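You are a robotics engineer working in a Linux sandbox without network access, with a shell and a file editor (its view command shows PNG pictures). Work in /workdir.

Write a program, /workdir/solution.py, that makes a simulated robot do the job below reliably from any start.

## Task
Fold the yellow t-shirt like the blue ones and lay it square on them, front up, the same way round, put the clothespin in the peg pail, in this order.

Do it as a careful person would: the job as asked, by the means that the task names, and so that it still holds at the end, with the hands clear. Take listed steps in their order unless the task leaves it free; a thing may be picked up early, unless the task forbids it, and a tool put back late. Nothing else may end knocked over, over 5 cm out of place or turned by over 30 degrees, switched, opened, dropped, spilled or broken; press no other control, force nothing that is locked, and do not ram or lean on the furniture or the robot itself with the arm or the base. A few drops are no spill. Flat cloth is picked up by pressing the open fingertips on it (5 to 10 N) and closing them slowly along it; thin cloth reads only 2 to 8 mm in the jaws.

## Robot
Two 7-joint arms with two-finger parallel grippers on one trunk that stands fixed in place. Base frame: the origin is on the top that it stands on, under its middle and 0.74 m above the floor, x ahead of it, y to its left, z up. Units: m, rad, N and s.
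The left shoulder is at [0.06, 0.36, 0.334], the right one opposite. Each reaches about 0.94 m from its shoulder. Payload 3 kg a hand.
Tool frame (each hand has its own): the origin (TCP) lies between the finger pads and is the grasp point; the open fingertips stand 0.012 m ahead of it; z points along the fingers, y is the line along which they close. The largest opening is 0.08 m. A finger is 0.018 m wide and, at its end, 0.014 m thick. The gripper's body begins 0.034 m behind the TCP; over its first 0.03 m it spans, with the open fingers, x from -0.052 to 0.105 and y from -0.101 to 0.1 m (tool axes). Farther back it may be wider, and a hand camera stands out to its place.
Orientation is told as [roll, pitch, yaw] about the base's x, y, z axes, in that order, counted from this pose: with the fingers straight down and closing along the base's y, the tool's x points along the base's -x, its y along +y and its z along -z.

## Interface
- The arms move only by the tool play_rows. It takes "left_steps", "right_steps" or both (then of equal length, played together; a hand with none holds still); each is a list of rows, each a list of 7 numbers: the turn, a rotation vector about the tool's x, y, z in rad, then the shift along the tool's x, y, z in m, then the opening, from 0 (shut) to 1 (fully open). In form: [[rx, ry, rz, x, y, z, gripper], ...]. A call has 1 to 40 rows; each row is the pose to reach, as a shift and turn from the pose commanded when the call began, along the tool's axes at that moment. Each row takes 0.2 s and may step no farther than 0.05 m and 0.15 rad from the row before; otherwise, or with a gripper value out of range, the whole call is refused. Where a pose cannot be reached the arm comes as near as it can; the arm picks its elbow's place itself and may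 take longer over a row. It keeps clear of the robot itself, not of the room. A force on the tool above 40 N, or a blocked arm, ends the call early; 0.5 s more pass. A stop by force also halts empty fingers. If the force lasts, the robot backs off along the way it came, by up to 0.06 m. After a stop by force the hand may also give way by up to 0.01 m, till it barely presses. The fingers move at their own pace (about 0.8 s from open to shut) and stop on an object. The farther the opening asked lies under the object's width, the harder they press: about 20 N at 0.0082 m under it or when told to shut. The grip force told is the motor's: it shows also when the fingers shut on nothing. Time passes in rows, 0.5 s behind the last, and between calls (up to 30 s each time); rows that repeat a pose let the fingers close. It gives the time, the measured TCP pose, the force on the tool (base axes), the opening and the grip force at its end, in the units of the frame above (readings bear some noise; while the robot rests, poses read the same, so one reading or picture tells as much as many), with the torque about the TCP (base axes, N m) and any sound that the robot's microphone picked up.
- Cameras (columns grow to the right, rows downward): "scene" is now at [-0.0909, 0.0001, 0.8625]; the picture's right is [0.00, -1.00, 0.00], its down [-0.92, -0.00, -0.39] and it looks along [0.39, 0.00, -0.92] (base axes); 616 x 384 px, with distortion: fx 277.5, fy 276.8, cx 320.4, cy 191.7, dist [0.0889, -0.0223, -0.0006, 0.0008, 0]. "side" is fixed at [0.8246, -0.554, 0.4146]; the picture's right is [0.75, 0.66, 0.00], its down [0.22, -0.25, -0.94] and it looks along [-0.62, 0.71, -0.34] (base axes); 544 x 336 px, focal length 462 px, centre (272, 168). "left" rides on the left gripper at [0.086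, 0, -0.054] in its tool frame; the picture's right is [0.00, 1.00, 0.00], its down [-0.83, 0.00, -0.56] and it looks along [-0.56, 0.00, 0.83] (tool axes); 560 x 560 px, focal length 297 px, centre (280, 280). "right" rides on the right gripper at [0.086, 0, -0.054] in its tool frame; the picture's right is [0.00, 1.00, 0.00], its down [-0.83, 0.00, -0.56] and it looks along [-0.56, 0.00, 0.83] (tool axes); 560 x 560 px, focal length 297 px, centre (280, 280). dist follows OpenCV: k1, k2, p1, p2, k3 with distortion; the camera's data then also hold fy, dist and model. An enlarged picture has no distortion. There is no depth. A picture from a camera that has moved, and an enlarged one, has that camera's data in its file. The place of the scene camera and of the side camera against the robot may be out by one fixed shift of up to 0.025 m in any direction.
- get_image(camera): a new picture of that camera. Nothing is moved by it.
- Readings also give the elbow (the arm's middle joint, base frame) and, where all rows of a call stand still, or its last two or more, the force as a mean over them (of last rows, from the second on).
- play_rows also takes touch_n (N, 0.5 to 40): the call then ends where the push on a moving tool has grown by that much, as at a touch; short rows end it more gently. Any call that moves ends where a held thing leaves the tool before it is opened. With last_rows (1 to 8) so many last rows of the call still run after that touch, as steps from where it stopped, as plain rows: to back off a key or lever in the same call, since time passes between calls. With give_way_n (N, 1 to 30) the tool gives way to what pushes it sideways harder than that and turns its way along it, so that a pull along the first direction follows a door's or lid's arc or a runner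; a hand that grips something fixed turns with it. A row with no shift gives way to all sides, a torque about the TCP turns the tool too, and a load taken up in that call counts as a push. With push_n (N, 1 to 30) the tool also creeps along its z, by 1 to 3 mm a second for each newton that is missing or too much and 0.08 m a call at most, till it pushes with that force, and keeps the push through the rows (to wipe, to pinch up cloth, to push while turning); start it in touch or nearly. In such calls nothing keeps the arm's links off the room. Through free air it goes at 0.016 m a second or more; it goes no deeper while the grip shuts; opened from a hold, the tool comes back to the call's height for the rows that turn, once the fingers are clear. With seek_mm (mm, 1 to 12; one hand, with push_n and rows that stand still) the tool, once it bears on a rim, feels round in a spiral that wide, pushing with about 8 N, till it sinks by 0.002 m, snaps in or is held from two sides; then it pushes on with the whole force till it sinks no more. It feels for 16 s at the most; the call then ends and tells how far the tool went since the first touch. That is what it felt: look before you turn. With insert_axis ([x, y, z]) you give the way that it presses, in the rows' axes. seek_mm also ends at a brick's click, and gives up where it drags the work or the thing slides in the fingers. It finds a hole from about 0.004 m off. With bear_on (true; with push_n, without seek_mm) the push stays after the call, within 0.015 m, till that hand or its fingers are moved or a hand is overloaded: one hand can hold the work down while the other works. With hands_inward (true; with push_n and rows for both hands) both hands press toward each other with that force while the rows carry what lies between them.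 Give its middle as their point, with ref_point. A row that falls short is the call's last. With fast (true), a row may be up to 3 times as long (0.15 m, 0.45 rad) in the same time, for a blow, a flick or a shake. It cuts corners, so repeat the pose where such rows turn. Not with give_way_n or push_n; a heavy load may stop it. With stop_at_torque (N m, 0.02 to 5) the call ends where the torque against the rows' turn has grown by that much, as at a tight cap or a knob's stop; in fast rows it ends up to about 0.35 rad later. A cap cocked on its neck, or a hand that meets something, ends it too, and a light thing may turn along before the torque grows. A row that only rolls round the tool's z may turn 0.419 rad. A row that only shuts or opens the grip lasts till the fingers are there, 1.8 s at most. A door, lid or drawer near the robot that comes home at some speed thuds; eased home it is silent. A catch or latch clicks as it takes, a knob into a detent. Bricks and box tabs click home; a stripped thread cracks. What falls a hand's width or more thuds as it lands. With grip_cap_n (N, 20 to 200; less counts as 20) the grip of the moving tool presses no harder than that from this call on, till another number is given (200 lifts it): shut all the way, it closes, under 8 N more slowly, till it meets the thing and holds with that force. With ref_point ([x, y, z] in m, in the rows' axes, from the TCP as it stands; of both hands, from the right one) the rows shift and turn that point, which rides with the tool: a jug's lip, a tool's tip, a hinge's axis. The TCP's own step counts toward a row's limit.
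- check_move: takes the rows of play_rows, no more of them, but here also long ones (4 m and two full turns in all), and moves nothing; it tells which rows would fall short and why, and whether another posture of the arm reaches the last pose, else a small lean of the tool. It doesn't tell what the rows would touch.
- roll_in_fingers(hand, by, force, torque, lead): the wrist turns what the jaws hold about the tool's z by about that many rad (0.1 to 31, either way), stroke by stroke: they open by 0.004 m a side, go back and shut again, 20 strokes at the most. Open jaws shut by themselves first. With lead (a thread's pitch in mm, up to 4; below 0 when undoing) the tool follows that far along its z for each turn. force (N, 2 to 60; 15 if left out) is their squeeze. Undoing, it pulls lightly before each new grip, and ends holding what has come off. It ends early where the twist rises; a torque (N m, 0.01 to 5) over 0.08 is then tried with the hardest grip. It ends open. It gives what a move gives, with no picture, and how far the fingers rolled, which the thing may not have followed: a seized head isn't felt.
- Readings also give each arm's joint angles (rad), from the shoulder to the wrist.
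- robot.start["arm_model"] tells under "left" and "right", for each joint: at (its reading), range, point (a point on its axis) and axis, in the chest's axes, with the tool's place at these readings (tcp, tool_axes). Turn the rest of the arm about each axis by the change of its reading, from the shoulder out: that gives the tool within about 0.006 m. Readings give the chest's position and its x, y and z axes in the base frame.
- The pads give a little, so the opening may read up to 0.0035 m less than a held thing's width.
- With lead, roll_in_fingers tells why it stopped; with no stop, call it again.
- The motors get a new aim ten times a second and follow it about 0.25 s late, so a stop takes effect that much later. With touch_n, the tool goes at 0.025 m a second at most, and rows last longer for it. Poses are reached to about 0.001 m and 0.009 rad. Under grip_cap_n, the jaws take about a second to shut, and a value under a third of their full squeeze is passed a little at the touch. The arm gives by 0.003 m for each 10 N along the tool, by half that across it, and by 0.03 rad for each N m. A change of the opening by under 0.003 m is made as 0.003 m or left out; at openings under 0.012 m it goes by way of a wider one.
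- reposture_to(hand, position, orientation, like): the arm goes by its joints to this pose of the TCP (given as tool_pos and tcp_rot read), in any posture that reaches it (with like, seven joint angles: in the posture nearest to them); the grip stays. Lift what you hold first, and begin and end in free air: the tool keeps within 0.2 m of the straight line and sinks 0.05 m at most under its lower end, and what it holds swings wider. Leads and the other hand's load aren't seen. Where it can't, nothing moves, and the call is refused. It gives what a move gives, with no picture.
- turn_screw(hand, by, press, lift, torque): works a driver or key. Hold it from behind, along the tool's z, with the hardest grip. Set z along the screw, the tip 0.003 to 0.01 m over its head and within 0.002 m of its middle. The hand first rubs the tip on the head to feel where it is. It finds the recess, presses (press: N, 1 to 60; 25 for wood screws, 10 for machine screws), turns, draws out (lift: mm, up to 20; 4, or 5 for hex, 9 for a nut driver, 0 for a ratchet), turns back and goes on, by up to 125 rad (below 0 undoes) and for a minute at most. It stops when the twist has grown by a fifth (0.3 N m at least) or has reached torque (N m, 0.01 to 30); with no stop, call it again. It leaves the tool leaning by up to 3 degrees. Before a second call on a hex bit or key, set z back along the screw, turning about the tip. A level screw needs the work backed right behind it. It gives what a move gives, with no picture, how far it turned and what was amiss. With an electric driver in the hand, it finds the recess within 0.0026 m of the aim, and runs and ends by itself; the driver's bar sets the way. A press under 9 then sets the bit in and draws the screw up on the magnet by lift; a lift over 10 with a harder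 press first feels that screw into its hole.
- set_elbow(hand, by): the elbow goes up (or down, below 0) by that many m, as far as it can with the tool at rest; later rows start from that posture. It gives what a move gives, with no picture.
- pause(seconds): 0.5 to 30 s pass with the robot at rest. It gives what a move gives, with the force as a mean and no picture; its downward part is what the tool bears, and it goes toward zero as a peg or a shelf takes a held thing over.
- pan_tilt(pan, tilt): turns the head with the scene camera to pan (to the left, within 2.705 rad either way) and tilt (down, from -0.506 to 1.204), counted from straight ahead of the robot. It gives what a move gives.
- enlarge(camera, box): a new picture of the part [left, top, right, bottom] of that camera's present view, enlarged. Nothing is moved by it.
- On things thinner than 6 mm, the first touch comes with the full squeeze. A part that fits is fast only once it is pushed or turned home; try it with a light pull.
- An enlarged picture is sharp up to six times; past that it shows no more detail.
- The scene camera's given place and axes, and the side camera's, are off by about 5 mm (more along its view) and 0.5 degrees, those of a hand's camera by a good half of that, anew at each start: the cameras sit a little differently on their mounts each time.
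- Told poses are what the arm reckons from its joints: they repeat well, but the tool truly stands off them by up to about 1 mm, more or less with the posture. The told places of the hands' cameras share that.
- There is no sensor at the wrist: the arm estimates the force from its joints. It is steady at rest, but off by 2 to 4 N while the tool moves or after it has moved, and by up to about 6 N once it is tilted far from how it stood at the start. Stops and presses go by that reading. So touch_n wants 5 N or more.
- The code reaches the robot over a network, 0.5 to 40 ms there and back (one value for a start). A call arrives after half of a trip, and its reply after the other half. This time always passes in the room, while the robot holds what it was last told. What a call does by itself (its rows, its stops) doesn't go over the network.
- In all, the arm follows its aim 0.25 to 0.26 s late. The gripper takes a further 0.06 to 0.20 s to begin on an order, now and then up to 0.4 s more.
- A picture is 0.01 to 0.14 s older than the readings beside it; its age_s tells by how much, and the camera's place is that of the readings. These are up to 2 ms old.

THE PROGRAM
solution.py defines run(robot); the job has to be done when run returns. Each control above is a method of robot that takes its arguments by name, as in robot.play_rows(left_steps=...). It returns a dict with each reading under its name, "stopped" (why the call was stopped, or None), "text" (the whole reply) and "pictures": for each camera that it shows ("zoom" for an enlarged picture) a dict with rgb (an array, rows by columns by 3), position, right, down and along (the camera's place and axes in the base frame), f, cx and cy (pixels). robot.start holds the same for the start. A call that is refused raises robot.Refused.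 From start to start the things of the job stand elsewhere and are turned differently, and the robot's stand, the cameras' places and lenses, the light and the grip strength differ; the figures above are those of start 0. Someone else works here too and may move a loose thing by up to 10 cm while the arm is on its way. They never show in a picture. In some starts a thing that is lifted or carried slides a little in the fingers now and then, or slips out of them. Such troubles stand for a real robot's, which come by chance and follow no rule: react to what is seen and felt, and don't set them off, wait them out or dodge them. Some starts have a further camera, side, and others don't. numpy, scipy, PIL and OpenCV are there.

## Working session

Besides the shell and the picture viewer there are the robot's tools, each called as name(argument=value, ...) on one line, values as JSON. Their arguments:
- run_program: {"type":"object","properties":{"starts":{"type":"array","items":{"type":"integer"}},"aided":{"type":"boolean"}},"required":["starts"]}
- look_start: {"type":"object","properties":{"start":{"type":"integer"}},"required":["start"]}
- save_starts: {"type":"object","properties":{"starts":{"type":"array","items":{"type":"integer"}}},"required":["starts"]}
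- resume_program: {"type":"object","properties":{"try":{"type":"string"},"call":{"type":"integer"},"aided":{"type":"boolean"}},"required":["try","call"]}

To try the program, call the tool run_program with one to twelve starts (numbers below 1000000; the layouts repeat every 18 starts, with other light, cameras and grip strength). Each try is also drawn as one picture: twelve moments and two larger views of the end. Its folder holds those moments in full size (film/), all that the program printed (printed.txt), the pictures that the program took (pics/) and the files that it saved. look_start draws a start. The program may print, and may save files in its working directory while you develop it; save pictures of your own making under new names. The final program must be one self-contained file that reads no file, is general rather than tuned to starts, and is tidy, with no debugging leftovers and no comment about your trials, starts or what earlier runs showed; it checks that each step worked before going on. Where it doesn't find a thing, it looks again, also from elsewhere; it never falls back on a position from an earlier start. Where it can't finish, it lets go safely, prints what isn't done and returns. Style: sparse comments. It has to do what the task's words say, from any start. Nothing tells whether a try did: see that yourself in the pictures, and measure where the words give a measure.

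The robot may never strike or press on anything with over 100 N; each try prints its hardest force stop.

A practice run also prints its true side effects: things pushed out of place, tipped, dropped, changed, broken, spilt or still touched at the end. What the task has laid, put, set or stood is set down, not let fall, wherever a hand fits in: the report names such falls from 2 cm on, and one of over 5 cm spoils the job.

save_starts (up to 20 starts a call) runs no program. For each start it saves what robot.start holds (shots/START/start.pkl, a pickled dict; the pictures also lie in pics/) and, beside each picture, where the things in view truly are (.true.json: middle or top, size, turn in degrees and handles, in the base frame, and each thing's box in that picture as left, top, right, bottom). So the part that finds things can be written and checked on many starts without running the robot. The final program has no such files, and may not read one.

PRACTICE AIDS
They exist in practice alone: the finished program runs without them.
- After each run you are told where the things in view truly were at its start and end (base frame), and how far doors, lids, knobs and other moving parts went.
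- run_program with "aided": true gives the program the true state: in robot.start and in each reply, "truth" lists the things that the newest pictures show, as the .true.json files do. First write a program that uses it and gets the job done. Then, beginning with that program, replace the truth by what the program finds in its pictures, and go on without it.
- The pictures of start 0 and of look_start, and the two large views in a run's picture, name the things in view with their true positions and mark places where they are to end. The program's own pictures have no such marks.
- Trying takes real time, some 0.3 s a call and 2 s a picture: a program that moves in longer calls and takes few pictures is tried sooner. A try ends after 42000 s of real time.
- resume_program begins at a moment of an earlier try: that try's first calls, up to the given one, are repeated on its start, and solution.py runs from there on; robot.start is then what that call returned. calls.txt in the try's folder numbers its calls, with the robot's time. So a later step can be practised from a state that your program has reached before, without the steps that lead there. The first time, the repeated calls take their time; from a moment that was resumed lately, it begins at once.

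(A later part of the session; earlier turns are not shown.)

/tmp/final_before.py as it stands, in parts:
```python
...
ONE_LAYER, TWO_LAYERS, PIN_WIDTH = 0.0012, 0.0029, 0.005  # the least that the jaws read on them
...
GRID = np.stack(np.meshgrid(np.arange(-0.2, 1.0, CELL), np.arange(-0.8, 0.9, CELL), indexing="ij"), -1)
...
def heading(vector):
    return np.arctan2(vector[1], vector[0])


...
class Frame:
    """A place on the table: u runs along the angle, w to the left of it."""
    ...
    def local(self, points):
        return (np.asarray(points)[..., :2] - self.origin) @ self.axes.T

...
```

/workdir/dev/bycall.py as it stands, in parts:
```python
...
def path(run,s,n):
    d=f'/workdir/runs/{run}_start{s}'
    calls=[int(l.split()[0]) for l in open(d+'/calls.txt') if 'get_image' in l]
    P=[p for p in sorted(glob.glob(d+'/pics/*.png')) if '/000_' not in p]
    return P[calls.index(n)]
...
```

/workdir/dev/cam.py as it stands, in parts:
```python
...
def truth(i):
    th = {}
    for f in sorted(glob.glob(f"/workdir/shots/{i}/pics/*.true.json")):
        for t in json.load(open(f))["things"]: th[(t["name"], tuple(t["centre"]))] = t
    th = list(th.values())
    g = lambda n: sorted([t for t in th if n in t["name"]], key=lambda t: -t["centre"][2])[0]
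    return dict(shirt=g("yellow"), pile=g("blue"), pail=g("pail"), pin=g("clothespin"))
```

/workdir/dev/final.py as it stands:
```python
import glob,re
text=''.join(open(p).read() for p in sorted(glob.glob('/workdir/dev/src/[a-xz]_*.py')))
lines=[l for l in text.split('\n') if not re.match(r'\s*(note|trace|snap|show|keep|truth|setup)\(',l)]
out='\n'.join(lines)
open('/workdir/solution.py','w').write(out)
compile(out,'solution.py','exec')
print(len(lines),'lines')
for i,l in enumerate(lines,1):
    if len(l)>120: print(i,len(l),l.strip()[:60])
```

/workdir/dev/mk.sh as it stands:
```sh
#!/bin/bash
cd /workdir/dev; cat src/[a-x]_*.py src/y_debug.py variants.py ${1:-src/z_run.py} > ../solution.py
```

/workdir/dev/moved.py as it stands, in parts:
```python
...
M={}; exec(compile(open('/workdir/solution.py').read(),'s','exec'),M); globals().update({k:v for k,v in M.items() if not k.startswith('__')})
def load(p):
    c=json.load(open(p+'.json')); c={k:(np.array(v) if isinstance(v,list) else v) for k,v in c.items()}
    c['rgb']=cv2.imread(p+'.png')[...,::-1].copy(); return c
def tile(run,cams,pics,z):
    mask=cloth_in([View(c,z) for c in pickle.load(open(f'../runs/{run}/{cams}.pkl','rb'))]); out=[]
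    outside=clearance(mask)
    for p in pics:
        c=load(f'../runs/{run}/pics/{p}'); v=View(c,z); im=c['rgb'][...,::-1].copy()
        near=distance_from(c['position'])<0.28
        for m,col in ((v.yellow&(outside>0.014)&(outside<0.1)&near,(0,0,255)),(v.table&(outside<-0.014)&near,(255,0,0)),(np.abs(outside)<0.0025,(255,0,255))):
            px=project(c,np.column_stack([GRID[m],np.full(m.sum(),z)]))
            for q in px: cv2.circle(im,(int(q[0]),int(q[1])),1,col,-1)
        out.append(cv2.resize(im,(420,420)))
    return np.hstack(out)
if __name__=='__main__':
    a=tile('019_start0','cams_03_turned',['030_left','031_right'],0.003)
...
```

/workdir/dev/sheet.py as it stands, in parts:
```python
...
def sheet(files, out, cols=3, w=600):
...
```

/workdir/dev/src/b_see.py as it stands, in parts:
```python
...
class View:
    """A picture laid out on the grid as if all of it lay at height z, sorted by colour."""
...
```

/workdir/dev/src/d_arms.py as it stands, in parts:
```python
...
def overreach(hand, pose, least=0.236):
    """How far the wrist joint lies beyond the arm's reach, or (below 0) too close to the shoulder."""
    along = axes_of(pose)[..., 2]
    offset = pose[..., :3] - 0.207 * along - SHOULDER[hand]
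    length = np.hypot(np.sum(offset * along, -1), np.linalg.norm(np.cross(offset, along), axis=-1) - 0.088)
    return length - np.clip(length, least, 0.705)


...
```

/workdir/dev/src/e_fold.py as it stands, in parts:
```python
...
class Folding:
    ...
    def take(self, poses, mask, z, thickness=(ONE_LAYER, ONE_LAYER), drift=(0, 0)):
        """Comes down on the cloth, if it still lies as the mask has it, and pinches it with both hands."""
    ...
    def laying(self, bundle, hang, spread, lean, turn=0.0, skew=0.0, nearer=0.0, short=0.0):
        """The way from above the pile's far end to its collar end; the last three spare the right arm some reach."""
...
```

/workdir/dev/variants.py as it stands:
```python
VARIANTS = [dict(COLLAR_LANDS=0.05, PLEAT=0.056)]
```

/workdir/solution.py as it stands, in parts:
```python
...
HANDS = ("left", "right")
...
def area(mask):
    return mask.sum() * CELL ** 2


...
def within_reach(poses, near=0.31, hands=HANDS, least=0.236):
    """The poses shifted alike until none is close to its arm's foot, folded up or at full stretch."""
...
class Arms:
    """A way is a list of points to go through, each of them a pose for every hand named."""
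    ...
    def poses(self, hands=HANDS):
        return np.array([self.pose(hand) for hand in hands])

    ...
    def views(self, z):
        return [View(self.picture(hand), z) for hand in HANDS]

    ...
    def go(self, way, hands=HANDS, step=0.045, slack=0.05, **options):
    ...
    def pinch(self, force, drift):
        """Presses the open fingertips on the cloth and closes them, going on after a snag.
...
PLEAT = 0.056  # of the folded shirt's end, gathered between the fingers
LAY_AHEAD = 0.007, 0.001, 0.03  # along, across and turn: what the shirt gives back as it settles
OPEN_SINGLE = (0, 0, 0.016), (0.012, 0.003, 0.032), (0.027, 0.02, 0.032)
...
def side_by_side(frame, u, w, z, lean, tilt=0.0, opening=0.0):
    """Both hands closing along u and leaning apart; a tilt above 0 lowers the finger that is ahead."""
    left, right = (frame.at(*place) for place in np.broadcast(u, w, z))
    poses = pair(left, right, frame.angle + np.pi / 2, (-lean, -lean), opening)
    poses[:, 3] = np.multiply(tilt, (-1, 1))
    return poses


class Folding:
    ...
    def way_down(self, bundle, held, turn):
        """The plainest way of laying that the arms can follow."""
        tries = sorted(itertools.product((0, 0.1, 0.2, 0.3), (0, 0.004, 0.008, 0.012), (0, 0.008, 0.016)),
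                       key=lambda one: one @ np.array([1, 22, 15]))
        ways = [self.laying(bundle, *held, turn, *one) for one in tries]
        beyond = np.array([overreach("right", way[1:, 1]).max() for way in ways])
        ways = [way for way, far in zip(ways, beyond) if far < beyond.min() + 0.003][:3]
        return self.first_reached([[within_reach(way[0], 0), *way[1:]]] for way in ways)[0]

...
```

```bash
cd /workdir/dev; cat > peels.py <<'E'
from moved import *
from multiprocessing import Pool
def tcp(c):
    r,d,a=c['right'],c['down'],c['along']
    x=-0.829*d-0.559*a; z=-0.559*d+0.829*a
    return c['position']-0.086*x+0.054*z
def meta(p):
    c=json.load(open(p+'.json')); return {k:(np.array(v) if isinstance(v,list) else v) for k,v in c.items()}
def find(d):
    P=[p[:-4] for p in sorted(glob.glob(d+'/pics/*.png')) if '/000_' not in p and ('left' in p or 'right' in p)]; out=[]; last=None
    for a,b in zip(P,P[1:]):
        if 'left' in a and 'right' in b:
            ca,cb=meta(a),meta(b); l,r=tcp(ca),tcp(cb)
            if abs(l[2]-0.11)<0.005 and abs(r[2]-0.11)<0.005 and 0.13<np.linalg.norm(l-r)<0.17 and (last is None or int(a.split('/')[-1][:3])>last+8):
                out.append((a,b)); last=int(a.split('/')[-1][:3])
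    return out
BANDS=np.array([-0.3,-0.2,-0.14,-0.08,-0.02,0.04,0.11])
def job(d):
    res=[]
    for a,b in find(d):
        cs=[load(a),load(b)]; l,r=(tcp(c) for c in cs); f=Frame((l+r)/2,heading(l-r)-np.pi/2); loc=f.local(GRID); row=[]
        for c,sign in zip(cs,(1,-1)):
            v=View(c,0.004); m=ndimage.binary_opening(v.yellow,iterations=2)&v.past_fingers; u=loc[...,0]+0.1; w=sign*loc[...,1]
            row.append([u[m&(w>lo)&(w<=hi)].min(initial=0.3) for lo,hi in zip(BANDS,BANDS[1:])])
        tilt=np.arcsin((cs[0]['right'])[2])
        res.append((d[8:].replace('_start',' '),np.array(row),tilt,(a,b)))
    return res
if __name__=='__main__':
    with Pool(8) as p: R=sum(p.map(job,sorted(glob.glob('../runs/02[346]_start*')+glob.glob('../runs/03[48]_start*')+glob.glob('../runs/04[0234-9]_start*'))),[])
    pickle.dump(R,open('peels.pkl','wb')); print(len(R))
    R.sort(key=lambda e:e[1][:,3:].min())
    for n,row,t,_ in R[:16]: print(n,'%.2f'%t,(row*1000).round().astype(int).tolist())
    A=np.array([e[1] for e in R[3:]]); print('min',(A.min(0)*1000).round(),'med',(np.median(A,0)*1000).round(), sorted(set(round(e[2],1) for e in R)))
E
python peels.py
```

```text
66
042 112 0.38 [[300, 300, 130, 32, 33, 126], [300, 300, 125, 39, 27, 49]]
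038 62 0.38 [[300, 300, 125, 31, 33, 120], [300, 300, 129, 48, 29, 43]]
040 62 0.38 [[300, 300, 125, 30, 33, 120], [300, 300, 129, 48, 30, 43]]
042 116 0.38 [[300, 225, 122, 48, 54, 145], [300, 300, 129, 59, 67, 76]]
026 45 0.38 [[300, 300, 128, 76, 86, 103], [300, 300, 134, 55, 64, 98]]
023 9 0.38 [[300, 240, 133, 76, 79, 88], [300, 300, 136, 89, 97, 115]]
023 6 0.39 [[300, 300, 132, 80, 85, 102], [300, 300, 133, 88, 110, 107]]
042 110 0.38 [[300, 300, 124, 82, 110, 125], [300, 300, 128, 92, 101, 106]]
042 112 0.38 [[300, 300, 129, 97, 116, 146], [300, 224, 124, 87, 98, 100]]
042 115 0.38 [[300, 237, 131, 92, 92, 106], [300, 230, 124, 108, 113, 125]]
023 1 0.38 [[300, 300, 133, 92, 101, 103], [300, 300, 130, 93, 94, 98]]
026 36 0.39 [[300, 300, 123, 92, 102, 104], [300, 300, 131, 92, 102, 126]]
042 117 0.38 [[300, 229, 125, 92, 100, 116], [300, 233, 126, 102, 119, 129]]
040 62 0.38 [[300, 232, 131, 93, 105, 122], [300, 300, 132, 103, 107, 120]]
038 57 0.38 [[300, 300, 140, 127, 123, 128], [300, 228, 122, 95, 94, 111]]
024 5 0.38 [[300, 300, 132, 95, 100, 112], [300, 300, 127, 106, 107, 124]]
min [[300. 216. 116.  48.  54.  88.]
 [300. 224. 122.  55.  64.  76.]] med [[300. 242. 129. 110. 116. 124.]
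 [300. 300. 132. 112. 118. 124.]] [np.float64(0.4)]
```

```bash
cd /workdir/dev; cat > probe_pinch.py <<'E'

FORCE = 9
def run(robot):
    arms = Arms(robot)
    arms.opening = dict.fromkeys(HANDS, PLEAT)
    l, r = arms.poses()
    frame = Frame((l + r)[:2] / 2, heading(l - r) - np.pi / 2); outer = -PLEAT / 2
    t0 = arms.state["time"]
    globals()["trace"] = lambda *a: None
    arms.pinch(FORCE, np.append(frame.axes[0], 0))
    S = arms.state
    print("pinch", round(S["time"] - t0, 1), S["stopped"], [(round(S[h + "_tool_pos"][2], 4), S[h + "_contact_force"][2], S[h + "_opening"]) for h in HANDS])
    arms.go([within_reach(side_by_side(frame, outer + a, (0.07, -0.07), z, 0.28, sh * -0.4), 0) for a, z, sh in ((0.055, 0.07, 0.7), (0.1, 0.11, 1))], step=0.03)
    local = frame.local(GRID)
    for view, sign in zip(arms.views(0.004), (1, -1)):
        m = ndimage.binary_opening(view.yellow, iterations=2) & view.past_fingers & (np.abs(sign * local[..., 1] - 0.015) < 0.095)
        print("nearest %.3f" % (local[m][:, 0].min() - outer), arms.state[HANDS[sign < 0] + "_opening"])
E
./mk.sh probe_pinch.py; python -m py_compile ../solution.py && echo ok
python - <<'E'
from peels import *
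R=pickle.load(open('peels.pkl','rb')); R.sort(key=lambda e:e[1][:,3:].min())
for n,row,t,(a,b) in R[:9]:
    cs=[load(a),load(b)]; l,r=(tcp(c) for c in cs); f=Frame((l+r)/2,heading(l-r)-np.pi/2); loc=f.local(GRID); u=loc[...,0]+0.1
    V=[View(c,0.004) for c in cs]
    print(n,[round(1e4*sum(area(v.yellow&(u>-0.03)&(u<hi)&(np.abs(s*loc[...,1]-0.015)<0.095)) for v,s in zip(V,(1,-1))),1) for hi in (0.07,0.075,0.08)])
E
```

```text
ok
042 112 [np.float64(69.9), np.float64(80.7), np.float64(91.0)]
038 62 [np.float64(53.1), np.float64(62.4), np.float64(72.1)]
040 62 [np.float64(50.8), np.float64(59.8), np.float64(69.3)]
042 116 [np.float64(32.5), np.float64(42.6), np.float64(52.5)]
026 45 [np.float64(13.8), np.float64(18.7), np.float64(25.2)]
023 9 [np.float64(0.0), np.float64(0.0), np.float64(2.4)]
023 6 [np.float64(0.0), np.float64(0.0), np.float64(0.8)]
042 110 [np.float64(0.0), np.float64(0.0), np.float64(0.7)]
042 112 [np.float64(0.0), np.float64(0.0), np.float64(0.0)]
```

resume_program(try="042_start116", call=65, aided=true)

```text
start 116: the program ran to its end; ended at 126 s after 4 calls; force stops 0; side effects: small tee is still touched; picture: runs/043_start116/film.png
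truly, at the start (base frame, m): small yellow t-shirt middle [0.385, -0.174, 0.002], its own corners (two of the hem, then the upper outer ends) [[0.623, -0.331, 0.002], [0.609, 0.002, 0.002], [0.26, 0.073, 0.003], [0.281, -0.431, 0.003]], the middle of its top edge [0.182, -0.183, 0.002], 100% lying open; clothespin middle [0.127, 0.07, 0.005], turned -74.0 degrees; peg pail middle [0.232, 0.306, 0.043], turned -82.0 degrees; small folded blue t-shirt middle [0.48, 0.317, 0.031], turned 62.0 degrees; small folded blue t-shirt middle [0.471, 0.313, 0.01], turned 59.0 degrees
truly, at the end (base frame, m): small yellow t-shirt middle [0.361, -0.022, 0.05], its own corners (two of the hem, then the upper outer ends) [[0.293, -0.026, 0.104], [0.33, 0.038, 0.105], [0.308, -0.068, 0.08], [0.381, 0.027, 0.038]], the middle of its top edge [0.32, 0.014, 0.126], 16% lying open; clothespin middle [0.127, 0.07, 0.005], turned -74.0 degrees; peg pail middle [0.232, 0.306, 0.043], turned -82.0 degrees; small folded blue t-shirt middle [0.48, 0.317, 0.031], turned 62.0 degrees; small folded blue t-shirt middle [0.471, 0.313, 0.01], turned 59.0 degrees
pinch 2.3 None [(0.0194, 7.9, 0.0086), (0.0211, 5.4, 0.0064)]
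nearest 0.107 0.0079
nearest 0.106 0.0062
```

resume_program(try="042_start112", call=69, aided=true)

```text
start 112: the program ran to its end; ended at 130 s after 4 calls; force stops 0; side effects: small tee is still touched; picture: runs/044_start112/film.png
truly, at the start (base frame, m): small yellow t-shirt middle [0.395, -0.056, 0.002], its own corners (two of the hem, then the upper outer ends) [[0.628, -0.221, 0.002], [0.625, 0.112, 0.002], [0.279, 0.195, 0.003], [0.282, -0.309, 0.003]], the middle of its top edge [0.192, -0.057, 0.002], 100% lying open; clothespin middle [0.031, 0.178, 0.005], turned -93.0 degrees; peg pail middle [0.252, 0.304, 0.043], turned 170.0 degrees; small folded blue t-shirt middle [0.493, 0.416, 0.031], turned 99.0 degrees; small folded blue t-shirt middle [0.482, 0.405, 0.01], turned 96.0 degrees
truly, at the end (base frame, m): small yellow t-shirt middle [0.363, -0.006, 0.044], its own corners (two of the hem, then the upper outer ends) [[0.314, 0.013, 0.107], [0.332, 0.049, 0.11], [0.314, -0.053, 0.062], [0.377, 0.048, 0.036]], the middle of its top edge [0.31, 0.021, 0.116], 17% lying open; clothespin middle [0.031, 0.178, 0.005], turned -93.0 degrees; peg pail middle [0.252, 0.304, 0.043], turned 170.0 degrees; small folded blue t-shirt middle [0.482, 0.405, 0.01], turned 96.0 degrees; small folded blue t-shirt middle [0.493, 0.416, 0.031], turned 99.0 degrees
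pinch 2.1 None [(0.0183, 5.2, 0.0065), (0.0216, 7.4, 0.0067)]
nearest 0.113 0.0062
nearest 0.108 0.005
```

resume_program(try="038_start62", call=80, aided=true)

```text
start 62: the program ran to its end; ended at 126 s after 4 calls; force stops 0; side effects: small tee is still touched; picture: runs/045_start62/film.png
truly, at the start (base frame, m): small yellow t-shirt middle [0.385, -0.174, 0.002], its own corners (two of the hem, then the upper outer ends) [[0.623, -0.331, 0.002], [0.609, 0.002, 0.002], [0.26, 0.073, 0.003], [0.281, -0.431, 0.003]], the middle of its top edge [0.182, -0.183, 0.002], 100% lying open; clothespin middle [0.126, 0.07, 0.005], turned -74.0 degrees; peg pail middle [0.231, 0.306, 0.043], turned -82.0 degrees; small folded blue t-shirt middle [0.48, 0.317, 0.031], turned 62.0 degrees; small folded blue t-shirt middle [0.471, 0.313, 0.01], turned 59.0 degrees
truly, at the end (base frame, m): small yellow t-shirt middle [0.358, 0.001, 0.04], its own corners (two of the hem, then the upper outer ends) [[0.306, 0.014, 0.094], [0.32, 0.044, 0.097], [0.311, -0.041, 0.064], [0.341, -0.045, 0.009]], the middle of its top edge [0.305, 0.036, 0.105], 18% lying open; clothespin middle [0.126, 0.07, 0.005], turned -74.0 degrees; peg pail middle [0.231, 0.306, 0.043], turned -82.0 degrees; small folded blue t-shirt middle [0.48, 0.317, 0.031], turned 62.0 degrees; small folded blue t-shirt middle [0.471, 0.313, 0.01], turned 59.0 degrees
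pinch 2.6 None [(0.0186, 8.1, 0.008), (0.0194, 2.8, 0.0073)]
nearest 0.104 0.0066
nearest 0.102 0.0063
```

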